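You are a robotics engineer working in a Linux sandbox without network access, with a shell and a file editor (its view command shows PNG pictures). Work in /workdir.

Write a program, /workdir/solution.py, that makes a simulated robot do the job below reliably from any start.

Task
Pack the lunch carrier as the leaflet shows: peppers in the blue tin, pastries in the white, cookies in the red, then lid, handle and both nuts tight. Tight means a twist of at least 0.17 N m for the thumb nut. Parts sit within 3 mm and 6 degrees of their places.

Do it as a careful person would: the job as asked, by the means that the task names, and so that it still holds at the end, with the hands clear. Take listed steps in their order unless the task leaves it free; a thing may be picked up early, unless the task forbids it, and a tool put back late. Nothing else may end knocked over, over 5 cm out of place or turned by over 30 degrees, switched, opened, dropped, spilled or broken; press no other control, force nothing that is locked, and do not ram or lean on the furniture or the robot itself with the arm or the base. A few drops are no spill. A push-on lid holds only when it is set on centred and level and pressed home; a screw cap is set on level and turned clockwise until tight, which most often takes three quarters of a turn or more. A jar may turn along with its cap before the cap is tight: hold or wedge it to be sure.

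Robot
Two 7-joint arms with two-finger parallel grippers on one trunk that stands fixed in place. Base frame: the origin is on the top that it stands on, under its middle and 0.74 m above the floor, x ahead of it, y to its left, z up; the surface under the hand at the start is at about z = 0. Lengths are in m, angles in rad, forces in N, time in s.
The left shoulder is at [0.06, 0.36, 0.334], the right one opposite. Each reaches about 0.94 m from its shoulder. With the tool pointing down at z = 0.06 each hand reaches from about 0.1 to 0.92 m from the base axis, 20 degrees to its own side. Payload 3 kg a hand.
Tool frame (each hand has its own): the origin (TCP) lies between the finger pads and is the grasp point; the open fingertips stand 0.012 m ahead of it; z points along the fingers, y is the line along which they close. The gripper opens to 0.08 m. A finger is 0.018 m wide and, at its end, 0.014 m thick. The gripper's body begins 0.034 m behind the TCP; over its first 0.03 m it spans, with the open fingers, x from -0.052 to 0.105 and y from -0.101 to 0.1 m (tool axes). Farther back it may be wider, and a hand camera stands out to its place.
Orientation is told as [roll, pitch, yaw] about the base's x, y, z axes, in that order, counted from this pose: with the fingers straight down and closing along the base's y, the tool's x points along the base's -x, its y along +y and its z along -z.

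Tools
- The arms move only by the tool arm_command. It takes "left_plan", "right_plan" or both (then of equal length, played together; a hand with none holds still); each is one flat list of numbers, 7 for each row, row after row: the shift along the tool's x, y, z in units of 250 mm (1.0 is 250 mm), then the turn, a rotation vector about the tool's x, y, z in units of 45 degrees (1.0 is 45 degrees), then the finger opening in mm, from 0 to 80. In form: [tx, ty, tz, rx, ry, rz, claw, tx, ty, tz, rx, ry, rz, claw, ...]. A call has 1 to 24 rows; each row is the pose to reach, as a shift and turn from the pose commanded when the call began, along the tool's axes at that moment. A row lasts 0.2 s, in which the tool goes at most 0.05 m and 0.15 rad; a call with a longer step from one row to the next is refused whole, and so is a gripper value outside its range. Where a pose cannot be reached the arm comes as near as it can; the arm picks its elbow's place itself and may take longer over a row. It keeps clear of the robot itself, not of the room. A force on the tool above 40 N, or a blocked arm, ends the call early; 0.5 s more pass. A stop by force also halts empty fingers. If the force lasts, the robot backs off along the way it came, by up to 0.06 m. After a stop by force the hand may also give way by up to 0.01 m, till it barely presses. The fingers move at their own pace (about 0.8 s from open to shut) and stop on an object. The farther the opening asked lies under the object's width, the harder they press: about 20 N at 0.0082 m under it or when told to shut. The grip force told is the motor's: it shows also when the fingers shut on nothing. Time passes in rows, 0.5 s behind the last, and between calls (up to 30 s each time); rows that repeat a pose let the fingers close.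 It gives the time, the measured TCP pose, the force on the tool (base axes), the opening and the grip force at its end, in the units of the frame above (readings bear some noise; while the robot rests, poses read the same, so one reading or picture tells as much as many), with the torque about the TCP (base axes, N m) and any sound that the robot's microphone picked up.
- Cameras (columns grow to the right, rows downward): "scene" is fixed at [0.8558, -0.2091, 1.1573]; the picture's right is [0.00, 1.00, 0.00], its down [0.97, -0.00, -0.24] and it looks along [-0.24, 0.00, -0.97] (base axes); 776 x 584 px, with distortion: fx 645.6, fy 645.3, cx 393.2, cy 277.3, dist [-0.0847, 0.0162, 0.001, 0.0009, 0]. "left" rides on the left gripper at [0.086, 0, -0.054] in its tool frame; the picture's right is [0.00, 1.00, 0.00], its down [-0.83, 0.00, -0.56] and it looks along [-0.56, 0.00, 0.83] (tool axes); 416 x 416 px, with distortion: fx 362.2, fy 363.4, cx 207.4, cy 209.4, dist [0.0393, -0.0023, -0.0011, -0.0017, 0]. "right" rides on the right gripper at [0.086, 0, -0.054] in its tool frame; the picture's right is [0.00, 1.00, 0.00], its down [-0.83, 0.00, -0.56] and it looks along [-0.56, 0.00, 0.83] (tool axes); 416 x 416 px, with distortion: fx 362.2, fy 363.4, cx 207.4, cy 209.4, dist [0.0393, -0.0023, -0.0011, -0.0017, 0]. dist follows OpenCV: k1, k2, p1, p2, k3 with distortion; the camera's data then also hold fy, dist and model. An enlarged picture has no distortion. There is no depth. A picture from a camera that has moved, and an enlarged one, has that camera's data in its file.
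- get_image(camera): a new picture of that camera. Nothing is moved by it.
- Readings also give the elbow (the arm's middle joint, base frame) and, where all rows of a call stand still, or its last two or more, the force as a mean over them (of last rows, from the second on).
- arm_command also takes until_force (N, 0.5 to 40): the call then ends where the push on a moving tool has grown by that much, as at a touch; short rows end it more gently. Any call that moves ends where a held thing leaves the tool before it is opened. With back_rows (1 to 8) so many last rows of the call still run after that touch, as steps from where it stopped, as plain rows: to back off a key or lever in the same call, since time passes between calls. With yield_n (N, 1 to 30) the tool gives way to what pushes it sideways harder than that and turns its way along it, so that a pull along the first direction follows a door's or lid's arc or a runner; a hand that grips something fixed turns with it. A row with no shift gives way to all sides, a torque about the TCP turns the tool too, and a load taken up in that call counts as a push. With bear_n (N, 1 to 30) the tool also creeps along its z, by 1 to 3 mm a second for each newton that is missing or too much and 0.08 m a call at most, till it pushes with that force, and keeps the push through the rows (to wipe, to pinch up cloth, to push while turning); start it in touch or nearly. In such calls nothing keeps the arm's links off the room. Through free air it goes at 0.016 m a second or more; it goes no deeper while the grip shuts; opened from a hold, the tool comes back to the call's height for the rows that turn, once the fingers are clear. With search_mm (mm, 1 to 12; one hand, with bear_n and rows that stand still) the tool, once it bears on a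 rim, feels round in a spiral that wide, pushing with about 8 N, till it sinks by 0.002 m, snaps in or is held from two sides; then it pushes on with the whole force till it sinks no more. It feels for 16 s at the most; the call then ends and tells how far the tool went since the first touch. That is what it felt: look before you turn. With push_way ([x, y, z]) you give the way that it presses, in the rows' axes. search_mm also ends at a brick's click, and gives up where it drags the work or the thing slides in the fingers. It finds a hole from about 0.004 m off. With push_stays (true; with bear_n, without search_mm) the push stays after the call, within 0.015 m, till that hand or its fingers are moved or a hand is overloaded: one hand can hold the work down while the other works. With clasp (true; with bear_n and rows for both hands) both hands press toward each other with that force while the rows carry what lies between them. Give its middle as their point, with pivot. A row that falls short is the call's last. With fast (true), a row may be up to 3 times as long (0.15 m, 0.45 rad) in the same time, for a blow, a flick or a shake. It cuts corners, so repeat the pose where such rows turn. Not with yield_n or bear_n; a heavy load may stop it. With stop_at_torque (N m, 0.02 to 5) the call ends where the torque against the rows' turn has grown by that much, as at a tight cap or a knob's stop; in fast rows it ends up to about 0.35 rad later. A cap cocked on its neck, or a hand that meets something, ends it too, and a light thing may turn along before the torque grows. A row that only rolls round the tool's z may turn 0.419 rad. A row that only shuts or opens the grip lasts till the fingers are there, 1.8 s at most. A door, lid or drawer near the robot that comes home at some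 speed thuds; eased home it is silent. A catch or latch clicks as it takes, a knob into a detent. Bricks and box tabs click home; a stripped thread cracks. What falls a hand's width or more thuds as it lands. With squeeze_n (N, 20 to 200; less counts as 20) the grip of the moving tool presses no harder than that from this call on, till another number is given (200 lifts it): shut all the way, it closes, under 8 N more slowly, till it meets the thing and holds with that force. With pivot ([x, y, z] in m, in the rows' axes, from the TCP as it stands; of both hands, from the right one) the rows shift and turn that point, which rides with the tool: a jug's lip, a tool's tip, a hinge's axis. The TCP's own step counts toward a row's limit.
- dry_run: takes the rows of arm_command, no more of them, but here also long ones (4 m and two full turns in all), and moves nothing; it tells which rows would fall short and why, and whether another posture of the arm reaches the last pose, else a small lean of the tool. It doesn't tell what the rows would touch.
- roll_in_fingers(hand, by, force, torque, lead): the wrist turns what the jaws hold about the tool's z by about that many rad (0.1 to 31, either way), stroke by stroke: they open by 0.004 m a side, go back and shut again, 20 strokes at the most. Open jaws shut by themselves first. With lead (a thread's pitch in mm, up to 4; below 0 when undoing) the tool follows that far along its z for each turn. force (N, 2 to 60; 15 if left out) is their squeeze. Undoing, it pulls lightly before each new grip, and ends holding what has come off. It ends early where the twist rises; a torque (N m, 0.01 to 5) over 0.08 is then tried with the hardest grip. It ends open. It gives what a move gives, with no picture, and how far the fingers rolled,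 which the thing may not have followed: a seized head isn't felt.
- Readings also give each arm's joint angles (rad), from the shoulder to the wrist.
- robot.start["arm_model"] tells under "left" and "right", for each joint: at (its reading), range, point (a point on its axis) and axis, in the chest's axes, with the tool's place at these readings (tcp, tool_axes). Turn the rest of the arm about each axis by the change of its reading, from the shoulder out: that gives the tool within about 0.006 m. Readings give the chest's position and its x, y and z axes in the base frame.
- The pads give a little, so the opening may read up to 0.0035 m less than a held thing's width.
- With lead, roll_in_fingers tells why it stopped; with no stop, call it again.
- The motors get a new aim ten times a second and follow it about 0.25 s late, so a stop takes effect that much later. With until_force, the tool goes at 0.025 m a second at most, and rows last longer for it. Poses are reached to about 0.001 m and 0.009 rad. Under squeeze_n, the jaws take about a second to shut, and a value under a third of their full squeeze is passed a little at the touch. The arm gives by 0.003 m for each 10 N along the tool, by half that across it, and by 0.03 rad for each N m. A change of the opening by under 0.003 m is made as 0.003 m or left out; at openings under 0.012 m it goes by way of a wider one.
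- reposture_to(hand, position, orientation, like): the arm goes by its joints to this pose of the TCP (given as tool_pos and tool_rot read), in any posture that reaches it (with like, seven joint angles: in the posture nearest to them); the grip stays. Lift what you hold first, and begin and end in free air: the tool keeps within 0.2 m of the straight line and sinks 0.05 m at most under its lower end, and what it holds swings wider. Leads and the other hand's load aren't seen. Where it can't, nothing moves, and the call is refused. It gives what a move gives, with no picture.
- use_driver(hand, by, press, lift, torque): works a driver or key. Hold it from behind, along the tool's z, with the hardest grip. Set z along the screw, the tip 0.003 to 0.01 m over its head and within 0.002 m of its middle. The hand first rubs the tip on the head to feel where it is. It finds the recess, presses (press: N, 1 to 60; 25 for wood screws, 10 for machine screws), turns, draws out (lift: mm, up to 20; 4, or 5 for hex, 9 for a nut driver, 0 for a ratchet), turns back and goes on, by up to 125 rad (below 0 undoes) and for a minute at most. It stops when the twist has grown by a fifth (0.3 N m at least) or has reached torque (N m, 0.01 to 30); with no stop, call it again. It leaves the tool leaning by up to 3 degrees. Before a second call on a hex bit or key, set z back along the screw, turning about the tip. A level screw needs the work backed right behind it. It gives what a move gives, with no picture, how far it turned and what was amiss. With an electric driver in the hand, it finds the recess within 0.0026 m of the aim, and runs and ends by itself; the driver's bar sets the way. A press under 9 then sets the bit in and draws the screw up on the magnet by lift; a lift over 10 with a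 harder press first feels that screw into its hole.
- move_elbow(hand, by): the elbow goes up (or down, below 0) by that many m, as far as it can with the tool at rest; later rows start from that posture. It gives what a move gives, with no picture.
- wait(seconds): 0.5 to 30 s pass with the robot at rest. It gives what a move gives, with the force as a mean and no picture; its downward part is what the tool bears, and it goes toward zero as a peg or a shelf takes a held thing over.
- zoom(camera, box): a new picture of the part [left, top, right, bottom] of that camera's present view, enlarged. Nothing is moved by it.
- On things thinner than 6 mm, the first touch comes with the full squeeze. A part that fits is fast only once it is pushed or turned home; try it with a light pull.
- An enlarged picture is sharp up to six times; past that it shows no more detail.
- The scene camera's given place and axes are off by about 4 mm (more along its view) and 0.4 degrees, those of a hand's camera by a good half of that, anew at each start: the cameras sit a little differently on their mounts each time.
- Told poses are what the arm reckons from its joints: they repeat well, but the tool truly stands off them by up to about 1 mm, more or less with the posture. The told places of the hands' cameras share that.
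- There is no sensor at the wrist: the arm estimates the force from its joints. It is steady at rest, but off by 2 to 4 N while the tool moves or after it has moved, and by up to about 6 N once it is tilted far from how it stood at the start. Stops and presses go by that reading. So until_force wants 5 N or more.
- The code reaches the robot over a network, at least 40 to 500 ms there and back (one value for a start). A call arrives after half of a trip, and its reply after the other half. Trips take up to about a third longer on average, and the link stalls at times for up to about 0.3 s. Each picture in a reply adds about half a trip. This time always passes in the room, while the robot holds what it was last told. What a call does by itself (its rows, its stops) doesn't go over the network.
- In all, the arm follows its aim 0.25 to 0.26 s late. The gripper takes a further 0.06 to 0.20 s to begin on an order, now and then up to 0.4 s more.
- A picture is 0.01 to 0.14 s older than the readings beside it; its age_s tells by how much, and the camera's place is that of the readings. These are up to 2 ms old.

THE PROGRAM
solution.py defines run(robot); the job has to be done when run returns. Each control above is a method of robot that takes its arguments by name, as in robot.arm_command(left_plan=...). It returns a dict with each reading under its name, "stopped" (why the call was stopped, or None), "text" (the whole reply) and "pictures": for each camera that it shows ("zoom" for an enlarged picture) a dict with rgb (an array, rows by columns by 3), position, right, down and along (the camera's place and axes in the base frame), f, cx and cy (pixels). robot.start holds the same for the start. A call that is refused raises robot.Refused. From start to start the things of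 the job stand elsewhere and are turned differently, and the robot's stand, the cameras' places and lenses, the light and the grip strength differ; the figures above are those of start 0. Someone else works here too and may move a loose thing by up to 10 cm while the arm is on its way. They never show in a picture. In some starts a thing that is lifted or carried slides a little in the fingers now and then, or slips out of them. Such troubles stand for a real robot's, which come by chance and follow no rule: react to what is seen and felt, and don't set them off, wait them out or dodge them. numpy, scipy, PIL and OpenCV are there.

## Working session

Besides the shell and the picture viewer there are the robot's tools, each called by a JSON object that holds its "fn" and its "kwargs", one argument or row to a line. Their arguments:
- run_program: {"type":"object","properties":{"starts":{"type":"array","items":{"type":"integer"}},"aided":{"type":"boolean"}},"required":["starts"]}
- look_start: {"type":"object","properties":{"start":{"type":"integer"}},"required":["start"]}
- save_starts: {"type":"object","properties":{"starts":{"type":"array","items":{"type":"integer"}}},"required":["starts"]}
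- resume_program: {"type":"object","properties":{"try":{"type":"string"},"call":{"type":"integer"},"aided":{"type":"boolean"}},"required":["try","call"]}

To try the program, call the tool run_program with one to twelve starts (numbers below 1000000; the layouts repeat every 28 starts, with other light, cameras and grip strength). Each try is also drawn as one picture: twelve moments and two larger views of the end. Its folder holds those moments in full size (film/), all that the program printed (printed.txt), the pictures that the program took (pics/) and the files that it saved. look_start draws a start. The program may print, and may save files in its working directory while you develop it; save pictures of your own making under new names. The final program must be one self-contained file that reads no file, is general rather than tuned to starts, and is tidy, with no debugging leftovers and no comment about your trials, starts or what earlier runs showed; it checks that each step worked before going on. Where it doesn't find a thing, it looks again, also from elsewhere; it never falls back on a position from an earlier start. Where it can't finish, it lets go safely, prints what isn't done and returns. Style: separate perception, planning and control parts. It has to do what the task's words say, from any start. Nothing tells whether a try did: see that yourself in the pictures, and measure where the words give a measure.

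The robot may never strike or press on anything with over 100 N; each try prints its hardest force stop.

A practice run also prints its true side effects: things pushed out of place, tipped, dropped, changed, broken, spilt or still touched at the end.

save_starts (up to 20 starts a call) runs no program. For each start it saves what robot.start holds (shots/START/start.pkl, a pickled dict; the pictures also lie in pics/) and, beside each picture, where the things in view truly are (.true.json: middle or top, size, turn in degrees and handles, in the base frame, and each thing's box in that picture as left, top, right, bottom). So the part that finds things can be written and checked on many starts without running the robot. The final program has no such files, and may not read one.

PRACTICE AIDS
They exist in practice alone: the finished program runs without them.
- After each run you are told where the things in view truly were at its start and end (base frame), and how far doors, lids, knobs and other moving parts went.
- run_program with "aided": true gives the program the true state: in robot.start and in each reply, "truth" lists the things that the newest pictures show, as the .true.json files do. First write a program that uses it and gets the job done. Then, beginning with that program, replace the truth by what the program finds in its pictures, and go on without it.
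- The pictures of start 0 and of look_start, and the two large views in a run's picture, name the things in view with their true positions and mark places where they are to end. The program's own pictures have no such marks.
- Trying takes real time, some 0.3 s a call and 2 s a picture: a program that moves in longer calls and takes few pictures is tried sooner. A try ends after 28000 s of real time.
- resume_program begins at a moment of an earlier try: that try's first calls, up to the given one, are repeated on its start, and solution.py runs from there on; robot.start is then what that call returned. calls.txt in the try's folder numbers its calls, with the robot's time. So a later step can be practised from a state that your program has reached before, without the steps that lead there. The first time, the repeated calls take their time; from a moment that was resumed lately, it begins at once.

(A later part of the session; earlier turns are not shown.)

```bash
cd /workdir; ls; ls src dev runs | head -150; wc -l src/*.py
```

```text
dev
pics
runs
shots
solution.py
src
start0
v
dev:
base.py
e1.py
e2.py
e3.py
e4.py
e5.py
lib.py
mont.py
t1.py
t2.py
t3.py
t4.py
t5.py
t6.py
t6b.py
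t7.py
t8.py
x1.py
x2.py
x3.py
x4.py
x5.py

runs:
003_start22
004_start0
005_start0
006_start0
007_start0
008_start0
008_start10
008_start2
008_start22
008_start4
008_start8
009_start0
009_start10
009_start2
009_start4
009_start8
010_start0
010_start10
010_start4
010_start8
011_start0
011_start10
011_start2
011_start8
012_start12
012_start16
012_start2
012_start8
013_start0
013_start1
013_start10
013_start11
013_start12
013_start14
013_start15
013_start18
013_start22
013_start25
013_start27
013_start8

src:
a_geometry.py
b_fit.py
c_find.py
d_plan.py
e_control.py
  329 src/a_geometry.py
  191 src/b_fit.py
  202 src/c_find.py
  198 src/d_plan.py
  136 src/e_control.py
 1056 total
```

```bash
cd /workdir; cat src/a_geometry.py
```

```text
"""Pack the lunch carrier in the order that its leaflet shows.

The file has five parts: geometry (poses and the shapes of the parts and of the hand), perception
(pictures to poses), planning (poses to grips), control (grips to arm commands) and the job itself.
Lengths are in metres and angles in radians; the tables of shapes are written in millimetres.
"""
import itertools
from dataclasses import dataclass
from functools import cached_property

import cv2
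import numpy as np
from scipy.spatial import ConvexHull
from scipy.spatial.transform import Rotation

# ======================================================================================================
# Geometry
# ======================================================================================================

MM = 0.001
DEG = np.pi / 180
X, Y, Z = np.eye(3)
DOWN = np.diag([-1.0, 1.0, -1.0])  # the tool's axes with the fingers straight down


def turn(axis, angle=1.0):
    return Rotation.from_rotvec(np.asarray(axis, float) * angle).as_matrix()


def turn_vector(rotation):
    return Rotation.from_matrix(rotation).as_rotvec()


def unit(vector):
    return vector / np.maximum(np.linalg.norm(vector, axis=-1, keepdims=True), 1e-12)


def wrap(angle, period=2 * np.pi):
    return (angle + period / 2) % period - period / 2


def angle_between(a, b):
    return float(np.arccos(np.clip(unit(a) @ unit(b), -1, 1)))


def shortest_turn(a, b):
    """The rotation that takes direction a to direction b."""
    axis = np.cross(a, b)
    return turn(unit(axis) if np.linalg.norm(axis) > 1e-9 else X, angle_between(a, b))


class Pose:
    """A rigid placement: position p and rotation R."""

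    def __init__(self, p=(0.0, 0.0, 0.0), R=None):
        self.p = np.array(p, float)
        self.R = np.eye(3) if R is None else np.array(R, float)

    def __matmul__(self, other):
        return Pose(self.p + self.R @ other.p, self.R @ other.R)

    def __call__(self, points):
        return np.asarray(points) @ self.R.T + self.p

    def inverse(self):
        return Pose(-self.R.T @ self.p, self.R.T)

    def shifted(self, shift):
        return Pose(self.p + shift, self.R)

    def turned(self, rotation):
        return Pose(self.p, rotation @ self.R)

    def toward(self, other, share):
        swing = turn_vector(self.R.T @ other.R)
        return Pose(self.p + share * (other.p - self.p), self.R @ turn(swing, share))

    def gap(self, other):
        """Distance and angle to another pose."""
        return np.linalg.norm(other.p - self.p), np.linalg.norm(turn_vector(self.R.T @ other.R))

    @property
    def yaw(self):
        return float(np.arctan2(self.R[1, 0] - self.R[0, 1], self.R[0, 0] + self.R[1, 1]))

    @property
    def tilt(self):
        return angle_between(self.R[:, 2], Z)


def circle(radius, z, x=0.0, count=48):
    a = np.linspace(0, 2 * np.pi, count, endpoint=False)
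    return np.c_[x + radius * np.cos(a), radius * np.sin(a), np.full(count, float(z))] * MM


class Solid:
    """A convex piece. With a floor it is a cup, open at its top: what lies inside is seen through the opening."""

    def __init__(self, points, coarse=None, floor=None, drawn=True, paint=None):
        self.points = np.asarray(points)
        planes = ConvexHull(self.points if coarse is None else coarse).equations
        self.planes = np.unique(planes.round(5), axis=0)
        self.middle = (self.points.min(0) + self.points.max(0)) / 2
        self.radius = np.linalg.norm(self.points - self.middle, axis=1).max()
        self.floor, self.drawn, self.paint = floor, drawn, paint

    def distance(self, points):
        """A lower bound of each point's distance from the piece; negative inside."""
        return (points @ self.planes[:, :3].T + self.planes[:, 3]).max(1)

    @cached_property
    def skin(self):
        """Points all over the surface; of a cup, round the inside of its rim too and not over its opening."""
        spacing = 4 * MM if self.radius < 0.15 else 12 * MM
        spans = [np.linspace(a, b, int((b - a) / spacing) + 2) for a, b in zip(self.points.min(0), self.points.max(0))]
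        grid = np.stack(np.meshgrid(*spans), -1).reshape(-1, 3)
        heights = grid @ self.planes[:, :3].T + self.planes[:, 3]
        depth = heights.max(1, keepdims=True)
        points = (grid - depth * self.planes[heights.argmax(1), :3])[np.abs(depth[:, 0]) < spacing / 2]
        points = np.vstack([points, self.points[::1 + len(self.points) // 100]])
        if self.floor is not None:
            rim = circle(TIN_INSIDE, self.points[:, 2].max() / MM, count=120)
            points = np.vstack([points[np.hypot(points[:, 0], points[:, 1]) > TIN_INSIDE * MM], rim])
        return points

    def hides(self, points, eye, margin):
        """Which points are hidden from the eye by the piece, grown by the margin."""
        rays = unit(eye - points)
        near = np.linalg.norm(np.cross(self.middle - points, rays), axis=1) < self.radius + abs(margin)
        hidden = np.zeros(len(points), bool)
        if near.any():
            height = points[near] @ self.planes[:, :3].T + self.planes[:, 3] - margin
            rate = rays[near] @ self.planes[:, :3].T
            reach = -height / np.where(np.abs(rate) < 1e-9, 1e-9, rate)
            enter = np.where(rate < -1e-9, reach, 0.0).max(1)
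            exits = np.where(rate >= -1e-9, reach, np.inf)
            leave = np.minimum(exits.min(1), np.linalg.norm(eye - points[near], axis=1))
            through = enter < leave
            if self.floor is not None:
                by_the_top = self.planes[exits.argmin(1), 2] > 0.99
                rim = points[near] + rays[near] * leave[:, None]
                in_opening = np.hypot(rim[:, 0], rim[:, 1]) < TIN_INSIDE * MM
                through &= ~(by_the_top & in_opening & (np.hypot(points[near, 0], points[near, 1]) < TIN_OUTSIDE * MM))
            hidden[near] = through
        return hidden


def lathe(profile, x=0.0, **options):
    """A convex solid of revolution from (radius, z) pairs."""
    facets = 32 if max(r for r, _ in profile) > 40 else 16
    return Solid(np.vstack([circle(r, z, x, 64) for r, z in profile]),
                 np.vstack([circle(r, z, x, facets) for r, z in profile]), **options)


def corners(xs, ys, zs):
    return np.array(list(itertools.product(xs, ys, zs)), float) * MM


def ring(radius, z, x=0.0):
    """A round edge as points and their tangents."""
    points = circle(radius, z, x, int(np.clip(radius * 2.5, 16, 72)))
    return points, unit(np.roll(points, -1, 0) - np.roll(points, 1, 0))


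def line(start, end, count):
    start, end = np.array(start) * MM, np.array(end) * MM
    shares = (np.arange(count)[:, None] + 0.5) / count
    return start + shares * (end - start), np.tile(unit(end - start), (count, 1))


@dataclass
class Shape:
    """What a part looks like: convex pieces, whose outlines show, and sharp edges."""
    solids: list
    edges: list
    centre: np.ndarray
    radius: float
    round: bool = True
    foot: float = 0.0  # the radius, in millimetres, of a base that is not drawn

    @cached_property
    def skin(self):
        return np.vstack([solid.skin for solid in self.solids])


ROD_X, ROD_TOP = 70.0, 165.0
TIN_OUTSIDE, TIN_INSIDE, TIN_FOOT, TIN_FLOOR, DIVIDER_TOP = 57.0, 54.6, 5.0, 3.0, 14.8
TIN_HEIGHT = {'blue tin': 56.0, 'white tin': 44.0, 'red tin': 36.0}
LUG_TOP, LUG_BOTTOM = 10.0, 16.0  # below the tin's rim
MAT_TOP = 8.0
SIDES = (-1, 1)


def tin_shape(height, crossed, paint):
    solids = [lathe([(TIN_OUTSIDE, TIN_FOOT), (TIN_OUTSIDE, height - 0.2)], floor=TIN_FLOOR, paint=paint),
              Solid(corners((-1.4, 1.4), (-53, 53), (TIN_FLOOR, DIVIDER_TOP)), drawn=False)]
    if crossed:
        solids.append(Solid(corners((-53, 53), (-1.4, 1.4), (TIN_FLOOR, DIVIDER_TOP)), drawn=False))
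    edges = [ring(TIN_OUTSIDE, height - 0.2)]
    for side in SIDES:
        solids.append(lathe([(9, height - LUG_BOTTOM), (9, height - LUG_TOP)], side * ROD_X))
        edges.append(ring(3.8, height - LUG_TOP, side * ROD_X))
    return Shape(solids, edges, np.array([0, 0, height - 10]) * MM, 80 * MM, round=False, foot=53)


def frame_shape():
    solids = [lathe([(57, 0), (57, 9.3)], floor=4.5, paint='pale')]
    for side in SIDES:
        solids.append(Solid(corners((side * 56, side * 79.5), (-8.75, 8.75), (0, 4))))
        solids.append(lathe([(3, 8), (3, ROD_TOP - 1.5), (2, ROD_TOP)], side * ROD_X))
    return Shape(solids, [ring(57, 9.3)], np.array([0, 0, 75]) * MM, 115 * MM, round=False)


def lid_shape():
    solids = [lathe([(57, 5), (57, 7), (40, 11), (12, 13)], paint='red'),
              lathe([(12.7, 17), (12.7, 25.5), (12.3, 26)], paint='steel')]
    return Shape(solids, [ring(12.5, 26)], np.array([0, 0, 12]) * MM, 58 * MM, foot=53)


def handle_shape():
    grip = np.vstack([circle(r, x, count=16) for r, x in ((6, -25.7), (7.75, -13), (7.75, 13), (6, 25.7))])
    solids = [Solid(corners((-63.5, 63.5), (-10, 10), (0, 3.8)), paint='steel'),
              Solid(grip @ turn(Y, np.pi / 2).T + Z * 36.2 * MM, paint='wood')]
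    edges = []
    for side in SIDES:
        solids.append(lathe([(9, 0), (9, 3.8)], side * ROD_X))
        solids.append(lathe([(2, 4), (2, 32)], side * 34))
        edges.append(ring(3.7, 3.8, side * ROD_X))
    return Shape(solids, edges, np.array([0, 0, 14]) * MM, 80 * MM, round=False)


def round_shape(profiles, paints, edges=()):
    solids = [lathe(profile, paint=paint) for profile, paint in zip(profiles, paints)]
    top = max(z for profile in profiles for _, z in profile)
    radius = max(np.hypot(r, z - top / 2) for profile in profiles for r, z in profile)
    return Shape(solids, [ring(r, z) for r, z in edges], Z * top / 2 * MM, radius * MM)


def mat_shape(depth, width):
    solid = Solid(corners((-depth / 2, depth / 2), (-width / 2, width / 2), (0, MAT_TOP)), paint='pale')
    return Shape([solid], [], solid.middle, solid.radius, round=False)


def leaflet_shape():
    """A tent card, with the origin at the middle of its front foot."""
    tent = Solid(np.vstack([corners((0, -226), (-215, 215), (0,)), corners((-113,), (-215, 215), (300,))]),
                 drawn=False, paint='paper')
    edges = [line((0, -215, 0), (0, 215, 0), 60)] + [line((0, 215 * side, 0), (-57, 215 * side, 150), 20) for side in SIDES]
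    return Shape([tent], edges, np.array([-25, 0, 20]) * MM, tent.radius, round=False)


SHAPES = {
    'frame': frame_shape(),
    'lid': lid_shape(),
    'handle': handle_shape(),
    'blue tin': tin_shape(TIN_HEIGHT['blue tin'], True, 'blue'),
    'white tin': tin_shape(TIN_HEIGHT['white tin'], False, 'pale'),
    'red tin': tin_shape(TIN_HEIGHT['red tin'], True, 'red'),
    'pepper': round_shape([[(11, 0), (18.2, 6), (19.6, 27), (15.75, 37)], [(13.6, 37), (12, 40), (4, 41.4)]],
                          ['green', 'red']),
    'pastry': round_shape([[(21, 0), (25, 4.25), (25, 15.5), (22.5, 19), (15, 21.2)]], ['baked']),
    'cookie': round_shape([[(16, 0), (20, 4), (20, 10.5), (16, 16), (6, 19.5)], [(4.5, 19), (4, 21), (1, 22)]],
                          ['baked', None]),
    'nut': round_shape([[(12.3, 0), (12.3, 12)]], ['brass'], [(12.2, 12), (3.2, 12)]),
    'food mat': mat_shape(300, 330),
    'tin mat': mat_shape(300, 370),
    'leaflet': leaflet_shape(),
}
FIXTURES = ('food mat', 'tin mat', 'leaflet')


@dataclass(eq=False)
class Body:
    """A part at a pose."""
    kind: str
    pose: Pose
    quality: float = 0.0
    shape: Shape = None

    def __post_init__(self):
        self.shape = self.shape or SHAPES[self.kind]

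    @property
    def centre(self):
        return self.pose(self.shape.centre)

    @property
    def skin(self):
        return self.pose(self.shape.skin)

    def distance(self, points):
        local = self.pose.inverse()(np.atleast_2d(points))
        return np.min([solid.distance(local) for solid in self.shape.solids], axis=0)

    def at(self, pose):
        return Body(self.kind, pose, self.quality, self.shape)


# The hand in its tool frame: z along the fingers, y along their travel.
FINGER_TIP = 12 * MM
CAMERA_AT = np.array([86, 0, -54]) * MM
CAMERA_TILT = np.arctan2(0.563, 0.8264)
CAMERA = Pose(CAMERA_AT, turn(Y, -CAMERA_TILT) @ turn(Z, np.pi / 2))  # columns: right, down, along
FINGER = [Solid(corners((-9, 9), (0, 14.5), (12, -6))),
          Solid(np.vstack([corners((-9.5, 9.5), (4, 15.5), (-5,)), corners((-10.5, 10.5), (8, 22), (-16,)),
                           corners((-10.5, 10.5), (10, 27.5), (-26, -34))]))]
CAMERA_HOUSING = Solid(CAMERA(corners((-14, 14), (-14, 14), (-27, -1))))
HAND = [
    Solid(np.vstack([corners((-19, 19), (-102, 102), (-34,)), corners((-21, 21), (-102, 102), (-106,)),
                     corners((-32, 32), (-18, 18), (-92, -106))])),
    Solid(corners((-53, -28), (-17, 17), (-41, -78))),
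    Solid(np.vstack([corners((28,), (-6, 6), (-85, -98)), corners((90,), (-6, 6), (-60, -73))])),
    lathe([(45, -106), (45, -165), (52, -190), (52, -290)]),
    Solid(corners((-26, 26), (-102, 102), (-106, -148))),
    CAMERA_HOUSING,
]


def hand_pieces(tool, opening):
    """The hand's convex pieces, each with its pose."""
    places = [tool @ Pose(side * opening / 2 * Y, np.diag([side, side, 1.0])) for side in SIDES]
    return list(itertools.product(FINGER, places)) + [(piece, tool) for piece in HAND]




def hand_skin(opening):
    """Points all over the hand, in its tool frame."""
    return np.vstack([pose(piece.skin) for piece, pose in hand_pieces(Pose(), opening)])
```

```bash
cd /workdir; cat src/b_fit.py
```

```text
# ======================================================================================================
# Perception: pictures, and the fitting of known shapes to their edges
# ======================================================================================================

class View:
    """One picture with its camera. `blinds` are placed solids that may hide what is looked for."""

    def __init__(self, picture, mount=None, blinds=()):
        self.rgb = np.asarray(picture['rgb'])
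        axes = np.c_[picture['right'], picture['down'], picture['along']]
        self.told = Pose(picture['position'], Rotation.from_matrix(axes).as_matrix())
        self.mount = mount or Pose()
        self.focal = np.array([picture['f'], picture.get('fy', picture['f'])], float)
        self.middle = np.array([picture['cx'], picture['cy']], float)
        self.lens = np.array(picture.get('dist', np.zeros(5)), float)
        self.size = np.array(self.rgb.shape[1::-1])
        self.blinds = list(blinds)
        self.slip = np.zeros(2)
        red, green, blue = cv2.split(cv2.GaussianBlur(self.rgb.astype(np.float32), (0, 0), 0.8))
        self.tones = cv2.merge([(red + green + blue) / 3, 1.6 * (red - green), 1.6 * ((red + green) / 2 - blue)])

    @property
    def camera(self):
        return self.told @ self.mount

    def project(self, points):
        local = self.camera.inverse()(np.atleast_2d(points))
        x, y = np.clip(local[:, :2] / np.maximum(local[:, 2:], 1e-3), -2, 2).T
        k1, k2, p1, p2, _ = self.lens
        r2 = x * x + y * y
        grow = 1 + k1 * r2 + k2 * r2 * r2
        bent = np.c_[x * grow + 2 * p1 * x * y + p2 * (r2 + 2 * x * x),
                     y * grow + p1 * (r2 + 2 * y * y) + 2 * p2 * x * y]
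        return bent * self.focal + self.middle + self.slip

    def rays(self, pixels):
        matrix = np.array([[self.focal[0], 0, self.middle[0]], [0, self.focal[1], self.middle[1]], [0, 0, 1]])
        flat = cv2.undistortPoints(np.array(pixels, float).reshape(-1, 1, 2), matrix, self.lens)[:, 0]
        return unit(np.c_[flat, np.ones(len(flat))] @ self.camera.R.T)

    def on_plane(self, pixels, z):
        rays, eye = self.rays(pixels), self.camera.p
        return eye + rays * (z - eye[2]) / np.minimum(rays[:, 2:], -1e-3)

    def scale(self, point):
        """Pixels per metre at a point."""
        return self.focal[0] / max((point - self.camera.p) @ self.camera.R[:, 2], 0.02)

    @cached_property
    def free_area(self):
        """A mask of the picture without its border and its blinds."""
        mask = np.pad(np.ones(self.size[::-1] - 6, np.uint8), 3)
        for solid, pose, _ in self.blinds:
            if self.camera.inverse()(pose(solid.points))[:, 2].min() > 0.01:
                hull = cv2.convexHull(self.project(pose(solid.points)).astype(np.int32))
                cv2.fillConvexPoly(mask, hull, 0)
        return cv2.erode(mask, np.ones((9, 9)))

    def inside(self, pixels, border=3):
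        return ((pixels > border) & (pixels < self.size - 1 - border)).all(1)

    def sees(self, points, blinds=()):
        """Which points lie in the picture and are not hidden."""
        points = np.atleast_2d(points)
        seen, eye = self.inside(self.project(points)), self.camera.p
        for solid, pose, margin in itertools.chain(self.blinds, blinds):
            back = pose.inverse()
            seen &= ~solid.hides(back(points), back(eye), margin)
        return seen


def sample(image, pixels):
    pixels = np.asarray(pixels, np.float32)
    return cv2.remap(image, pixels[..., 0], pixels[..., 1], cv2.INTER_LINEAR, borderMode=cv2.BORDER_REPLICATE)


def blinds_of(bodies, margin=0.7 * MM):
    return [(solid, body.pose, margin) for body in bodies for solid in body.shape.solids]


def outline(view, points):
    """Evenly spaced points on the outline of a convex piece, with the outline's direction."""
    pixels = view.project(points)
    order = cv2.convexHull(pixels.astype(np.float32), returnPoints=False)[:, 0]
    order = np.append(order, order[0])
    run = np.r_[0, np.cumsum(np.linalg.norm(np.diff(pixels[order], axis=0), axis=1))]
    count = int(np.clip(run[-1] / 4, 12, 110))
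    stations = (np.arange(count) + 0.5) * run[-1] / count
    leg = np.clip(np.searchsorted(run, stations) - 1, 0, len(order) - 2)
    share = ((stations - run[leg]) / np.maximum(run[leg + 1] - run[leg], 1e-9))[:, None]
    start, end = points[order[leg]], points[order[leg + 1]]
    return start + share * (end - start), unit(end - start)


def contours(view, body, blinds=()):
    """The visible contour points of a body and their normals in the picture."""
    solids = body.shape.solids
    curves = [outline(view, body.pose(solid.points)) for solid in solids if solid.drawn]
    curves += [(body.pose(points), tangents @ body.pose.R.T) for points, tangents in body.shape.edges]
    points, tangents = (np.vstack(part) for part in zip(*curves))
    lifted = points + unit(view.camera.p - points) * 2.5 * MM
    seen = view.sees(lifted, [(solid, body.pose, -0.35 * MM) for solid in solids] + list(blinds))
    points, tangents = points[seen], tangents[seen]
    run = unit(view.project(points + tangents * 1e-4) - view.project(points))
    return points, np.c_[run[:, 1], -run[:, 0]]


def edge_peaks(view, pixels, normals, reach):
    """Along each normal, the offsets and strengths (0 to 1) of the clearest edges within reach."""
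    step = max(1.0, reach / 16)
    offsets = np.arange(-reach - 2 * step, reach + 2.01 * step, step)
    along = np.c_[-normals[:, 1], normals[:, 0]][:, None]
    spots = pixels[:, None] + offsets[None, :, None] * normals[:, None]
    profile = sum(sample(view.tones, spots + side * 1.5 * along) for side in (-1, 0, 1)) / 3
    slope = np.linalg.norm(profile[:, 2:] - profile[:, :-2], axis=2) / (profile[:, 1:-1, 0] + 50)
    before, here, after = slope[:, :-2], slope[:, 1:-1], slope[:, 2:]
    strength = np.where((here >= before) & (here > after), here ** 2 / (here ** 2 + 0.11 ** 2), 0)
    fine = 0.5 * (before - after) / np.minimum(before - 2 * here + after, -1e-9)
    best = np.argsort(-strength * np.exp(-0.5 * (offsets[2:-2] / reach) ** 2), axis=1)[:, :4]
    rows = np.arange(len(pixels))[:, None]
    return offsets[2:-2][best] + step * np.clip(fine[rows, best], -1, 1), strength[rows, best]


FREE = (20 * MM, 20 * MM, 20 * MM, 0.4, 0.4, 0.4)
RESTING = (20 * MM, 20 * MM, 0.2 * MM, 0.002, 0.002, 0.4)
VIEW_SLIP = 0.6 * MM  # how far a picture may lie off its told place
PRESENT, SURE = 0.38, 0.6  # qualities of a fit
EDGE_NOISE = 2.0  # pixels; neighbouring samples share their errors, so this is set high


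def fit(bodies, views, doubts, reach=4 * MM, scenery=(), mount_doubt=None):
    """Move the bodies until their contours lie on the pictures' edges.

    `doubts` gives for each body the spread of its present pose: three shifts and three turns in base axes.
    With `mount_doubt` the mount that the views' camera shares is fitted too. Each body's quality is set to
    the share of its contour that found an edge. Returns the spread of each fitted pose.
    """
    starts = [Pose(body.centre, body.pose.R) for body in bodies]
    first_view, first_mount = 6 * len(bodies), 6 * len(bodies) + 2 * len(views)
    slips = [np.full(2, VIEW_SLIP * view.scale(bodies[0].centre) * (1 if len(views) > 1 else 0.01)) for view in views]
    prior = np.concatenate([*doubts, *slips, mount_doubt or np.full(6, 1e-7)]) ** -2.0
    for view in views:
        view.slip = np.zeros(2)
    for narrowing in (1.0, 0.5, 0.25, 0.1):
        marks = []
        for (b, body), (v, view) in itertools.product(enumerate(bodies), enumerate(views)):
            others = blinds_of([other for other in (*bodies, *scenery) if other is not body])
            points, normals = contours(view, body, others)
            if len(points) > 5:
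                span = max(3.0, reach * narrowing * view.scale(body.centre))
                pixels = view.project(points)
                offsets, strengths = edge_peaks(view, pixels, normals, span)
                targets = (pixels * normals).sum(1)[:, None] + offsets
                marks.append((b, v, body.pose.inverse()(points), normals, targets, strengths, span))
        for tightening in (0.6, 0.45, 0.33):
            state = np.concatenate(
                [np.r_[body.centre - start.p, turn_vector(body.pose.R @ start.R.T)] for body, start in zip(bodies, starts)]
                + [view.slip for view in views] + [views[0].mount.p, turn_vector(views[0].mount.R)])
            state[first_mount:] *= mount_doubt is not None
            normal_matrix, pull = np.diag(prior), -prior * state
            support = np.zeros((len(bodies), 2))
            for b, v, local, normals, targets, strengths, span in marks:
                body, view = bodies[b], views[v]
                points, camera = body.pose(local), view.camera
                misses = targets - (view.project(points) * normals).sum(1)[:, None]
                likely = strengths * np.exp(-0.5 * (misses / (span * tightening)) ** 2)
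                miss = (likely * misses).sum(1) / (likely.sum(1) + 1e-9)
                weight = likely.sum(1) / (likely.sum(1) + 0.25) / max(EDGE_NOISE, span * tightening) ** 2
                seen = camera.inverse()(points)
                slope = np.c_[normals, -(normals * seen[:, :2]).sum(1) / seen[:, 2]] * view.focal[0] / seen[:, 2:]
                world = slope @ camera.R.T
                jacobian = np.c_[world, np.cross(points - body.centre, world), normals, -slope, -np.cross(seen, slope)]
                if body.shape.round:
                    jacobian[:, 3:6] -= np.outer(jacobian[:, 3:6] @ body.pose.R[:, 2], body.pose.R[:, 2])
                slots = np.r_[6 * b:6 * b + 6, first_view + 2 * v:first_view + 2 * v + 2, first_mount:first_mount + 6]
                normal_matrix[np.ix_(slots, slots)] += jacobian.T @ (jacobian * weight[:, None])
                pull[slots] += jacobian.T @ (weight * miss)
                tolerance = max(1.2, 0.4 * MM * view.scale(body.centre))
                support[b] += (strengths * np.exp(-0.5 * (misses / tolerance) ** 2)).max(1).sum(), len(points)
            change = np.linalg.solve(normal_matrix, pull)
            for b, body in enumerate(bodies):
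                rotation = turn(change[6 * b + 3:6 * b + 6]) @ body.pose.R
                body.pose = Pose(body.centre + change[6 * b:6 * b + 3] - rotation @ body.shape.centre, rotation)
                body.quality = support[b, 0] / max(support[b, 1], 25)
            for v, view in enumerate(views):
                view.slip = view.slip + change[first_view + 2 * v:first_view + 2 * v + 2]
                if mount_doubt:
                    view.mount = view.mount @ Pose(change[first_mount:first_mount + 3], turn(change[first_mount + 3:]))
    return np.sqrt(np.diag(np.linalg.inv(normal_matrix))[:first_view]).reshape(-1, 6)
```

```bash
cd /workdir; cat src/c_find.py
```

```text
# ======================================================================================================
# Perception: finding the parts on the table
# ======================================================================================================

PAINTS = {  # ranges of hue, in degrees, and of saturation
    'blue': (195, 265, 0.2, 1), 'red': (-20, 17, 0.4, 1), 'green': (50, 110, 0.35, 1), 'baked': (17, 52, 0.48, 1),
    'brass': (26, 65, 0.33, 1), 'wood': (5, 40, 0.3, 1), 'paper': (-30, 70, 0, 0.33),
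    'pale': (-90, 270, 0, 0.33), 'steel': (-90, 270, 0, 0.38),
}
CELL = 2 * MM
REACH_LOW, REACH_HIGH = np.array([0.1, -0.85]), np.array([0.85, 0.65])  # the part of the table that is searched
OVERHEAD = View({'rgb': np.zeros((700, 700, 3), np.uint8), 'position': 5 * Z, 'right': Y, 'down': X, 'along': -Z,
                 'f': 5000, 'cx': 350, 'cy': 350})


def has_paint(colours, paint):
    low, high, dull, vivid = PAINTS[paint]
    hue, saturation, _ = cv2.split(cv2.cvtColor(colours.astype(np.float32) / 255, cv2.COLOR_RGB2HSV))
    return ((hue - low) % 360 <= high - low) & (dull <= saturation) & (saturation <= vivid)


def paint_match(body, views, scenery=()):
    """From 0 to 1, whether the body's main piece shows in its colour, and some of each smaller one does too."""
    blinds = blinds_of([body], -0.35 * MM) + blinds_of([other for other in scenery if other is not body])
    match = 1.0
    for number, solid in enumerate(body.shape.solids):
        if not solid.paint:
            continue
        points, hits = body.pose(solid.skin[::len(solid.skin) // 90 + 1]), []
        for view in views:
            if number:
                seen = points[view.sees(points)]
            else:
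                inset = points + 0.07 * (body.pose(solid.middle) - points)
                seen = inset[view.sees(inset + unit(view.camera.p - inset) * (0.1 * solid.radius + MM), blinds)]
            if len(seen):
                hits += list(has_paint(sample(view.rgb, view.project(seen)[None]), solid.paint)[0])
        share = np.mean(hits) if hits else 0.5
        match *= 0.65 + 0.35 * min(1, share / 0.08) if number else min(1, share / 0.7)
    return match


def edge_support(body, views, reach=3 * MM):
    """The share of the body's contour that has an edge near it."""
    strengths = [np.zeros(1)]
    for view in views:
        points, normals = contours(view, body)
        if len(points):
            span = max(2.0, reach * view.scale(body.centre))
            offsets, peaks = edge_peaks(view, view.project(points), normals, span)
            strengths.append((peaks * np.exp(-0.5 * (offsets / span) ** 2)).max(1))
    return np.concatenate(strengths).mean()


class Chart:
    """What some views show in level planes, on one grid."""

    def __init__(self, views):
        self.views = views
        seen = np.vstack([view.on_plane(view.size * [(0, 0), (0, 1), (1, 0), (1, 1)], 0)[:, :2] for view in views])
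        low, high = np.maximum(seen.min(0), REACH_LOW), np.minimum(seen.max(0), REACH_HIGH)
        self.grid = np.stack(np.mgrid[low[0]:high[0]:CELL, low[1]:high[1]:CELL], -1)
        self.layers = {}

    def layer(self, z):
        """Each cell's edge, as its strength and twice the angle of its normal, and its colour in each view."""
        z = round(z / (4 * MM)) * 4 * MM
        if z not in self.layers:
            points = np.c_[self.grid.reshape(-1, 2), np.full(self.grid[..., 0].size, z)]
            edges, count, colours = 0j, 0.0, []
            for view in self.views:
                pixels = view.project(points).reshape(self.grid.shape)
                tones, free = sample(view.tones, pixels), sample(view.free_area, pixels) > 0
                slope = (cv2.Sobel(tones, -1, 0, 1) + 1j * cv2.Sobel(tones, -1, 1, 0)) / 4 / (tones[..., :1] + 50)
                square = (slope ** 2).sum(2)
                edges, count = edges + free * square / (np.abs(square) + 0.11 ** 2), count + free
                colours.append((sample(view.rgb, pixels), free))
            self.layers[z] = (edges / np.maximum(count, 1.3)).astype(np.complex64), colours
        return self.layers[z]

    def response(self, body):
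        """How well the outline of a body that stands at the origin matches, for each shift of it."""
        points, normals = contours(OVERHEAD, body)
        height = np.median(points[:, 2])
        level = np.abs(points[:, 2] - height) < 18 * MM
        phases = (normals[level, 1] + 1j * normals[level, 0]) ** 2
        weights = 1 / np.maximum((np.abs(phases[:, None] - phases) < 0.8).mean(1), 0.15)  # rare directions tell most
        cells = np.round(points[level, :2] / CELL).astype(int)
        half = np.abs(cells).max()
        kernel = np.zeros((2 * half + 1,) * 2, np.complex64)
        np.add.at(kernel, tuple((cells + half).T), phases * weights / weights.sum())
        edges = self.layer(height)[0]
        return sum(cv2.filter2D(part(edges), -1, part(kernel), borderType=cv2.BORDER_CONSTANT) for part in (np.real, np.imag))

    def painted(self, body):
        """The cells round which the body's main colour shows."""
        solid = body.shape.solids[0]
        colours = self.layer(np.median(contours(OVERHEAD, body)[0][:, 2]))[1]
        shown = np.any([has_paint(colour, solid.paint) & free for colour, free in colours], axis=0)
        return cv2.blur(shown.astype(np.float32), (int(1.5 * min(solid.radius, 0.06) / CELL),) * 2) > 0.12

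    def spots(self, sketches, count):
        """The places where so many things may be that match a sketch, each with the sketches' order of merit."""
        responses = np.array([self.response(sketch) for sketch in sketches])
        best = responses.max(0)
        peaks = np.argwhere((best == cv2.dilate(best, np.ones((15, 15)))) & (best > 0.1) & self.painted(sketches[0]))
        peaks = sorted(map(tuple, peaks), key=lambda peak: -best[peak])
        return [(np.r_[self.grid[peak], 0], np.argsort(-responses[(slice(None), *peak)]))
                for peak in peaks[:40 if len(sketches) > 1 else 3 * count + 2]
                if best[peak] > 0.5 * best[peaks[:count][-1]]]


def rest_height(body, mats):
    """How far the body must rise to rest on the table and the mats."""
    points = np.vstack([body.skin, body.pose(circle(body.shape.foot, 0))])
    ground = np.zeros(len(points))
    for mat in mats:
        ground[mat.distance(np.c_[points[:, :2], np.full(len(points), MM)]) < 0] = MAT_TOP * MM
    return (ground - points[:, 2]).max()


def at_rest(body, mats):
    """The body as it would lie at its place: upright things stand flat, or tip over a mat's edge."""
    def dropped(rotation):
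        trial = body.at(Pose(body.centre - rotation @ body.shape.centre, rotation))
        return trial.at(trial.pose.shifted(Z * rest_height(trial, mats)))

    if body.pose.tilt > 50 * DEG:
        return dropped(body.pose.R)
    rested = dropped(shortest_turn(body.pose.R[:, 2], Z) @ body.pose.R)
    for mat in mats:
        local = mat.pose.inverse()(body.centre)
        beyond = np.abs(local[:2]) - mat.shape.solids[0].points.max(0)[:2]
        if 0 < beyond.max() < body.shape.radius:
            edge = np.cross(Z, mat.pose.R[:, beyond.argmax()] * np.sign(local[beyond.argmax()]))
            leaning = [dropped(turn(edge, angle) @ rested.pose.R) for angle in np.arange(0, 40, 1.5) * DEG]
            rested = min(leaning, key=lambda trial: trial.centre[2])
    return rested


def refit(body, views, mats, scenery=(), reach=6 * MM):
    """The body, fitted to the views as a thing that lies on the table. Its quality covers edges and colours."""
    for span in (reach, 2.5 * MM):
        body = at_rest(body, mats)
        sway = 0.01 if body.pose.tilt < 0.5 * DEG else min(0.15, 3 * MM / body.shape.radius)
        fit([body], views, [(20 * MM, 20 * MM, 0.3 * MM + sway * 8 * MM, sway, sway, 0.4)], span, scenery)
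    body.quality *= paint_match(body, views, scenery)
    return body


def attitudes(kind):
    """The ways in which a part may lie on the table."""
    def spun(first, last, step, tipped=np.eye(3)):
        return [turn(Z, yaw * DEG) @ tipped for yaw in np.arange(first, last, step)]

    if kind in FIXTURES:
        return spun(-14, 15, 2)
    if kind == 'pepper':
        return spun(0, 1, 1) + spun(0, 360, 30, turn(Y, 86 * DEG))
    if kind == 'handle':
        return spun(0, 180, 5) + spun(0, 360, 5, turn(X, 94 * DEG))
    return spun(0, 1, 1) if SHAPES[kind].round else spun(0, 180, 7.5)


def seeing(views, body):
    return [view for view in views if view.sees(body.skin[::25]).mean() > (0.1 if body.kind in FIXTURES else 0.5)]


def candidates(chart, model, count, mats):
    """Fitted guesses of where things like the model lie."""
    sketches = [model.at(Pose(-rotation @ model.shape.centre, rotation)) for rotation in attitudes(model.kind)]
    raised = 0 if model.kind in (*FIXTURES, 'frame') else MAT_TOP / 2 * MM
    sketches = [sketch.at(sketch.pose.shifted(Z * (rest_height(sketch, []) + raised))) for sketch in sketches]
    ground = mats if raised else []
    oblong = model.kind in (*FIXTURES, 'handle')
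    shortlist = []
    for shift, order in chart.spots(sketches if oblong else sketches[:1], count):
        guesses = [sketches[k].at(sketches[k].pose.shifted(shift)) for k in (order[:2] if oblong else range(len(sketches)))]
        views = seeing(chart.views, guesses[0])
        if views and paint_match(guesses[0], views) > 0.25:
            for guess in guesses:
                guess.quality = edge_support(guess, views) * paint_match(guess, views)
            shortlist.append((sorted(guesses, key=lambda guess: -guess.quality)[:3], views))
    shortlist.sort(key=lambda entry: -entry[0][0].quality)
    return [max((refit(guess, views, ground) for guess in guesses), key=lambda body: body.quality)
            for guesses, views in shortlist[:count + 3]]


def overlap(a, b):
    return min(a.distance(b.centre)[0], b.distance(a.centre)[0]) < 0 or np.linalg.norm(a.centre - b.centre) < 20 * MM


def find(views, wanted, mats=(), known=()):
    """Bodies for the wanted models, each given with its count. Where guesses compete, the better one wins."""
    chart, found = Chart(views), []
    guesses = [(body, count) for model, count in wanted if count for body in candidates(chart, model, count, mats)]
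    for body, count in sorted(guesses, key=lambda guess: -guess[0].quality):
        free = not any(overlap(body, other) for other in (*known, *found))
        if free and body.quality > PRESENT and sum(other.kind == body.kind for other in found) < count:
            found.append(body)
    return found
```

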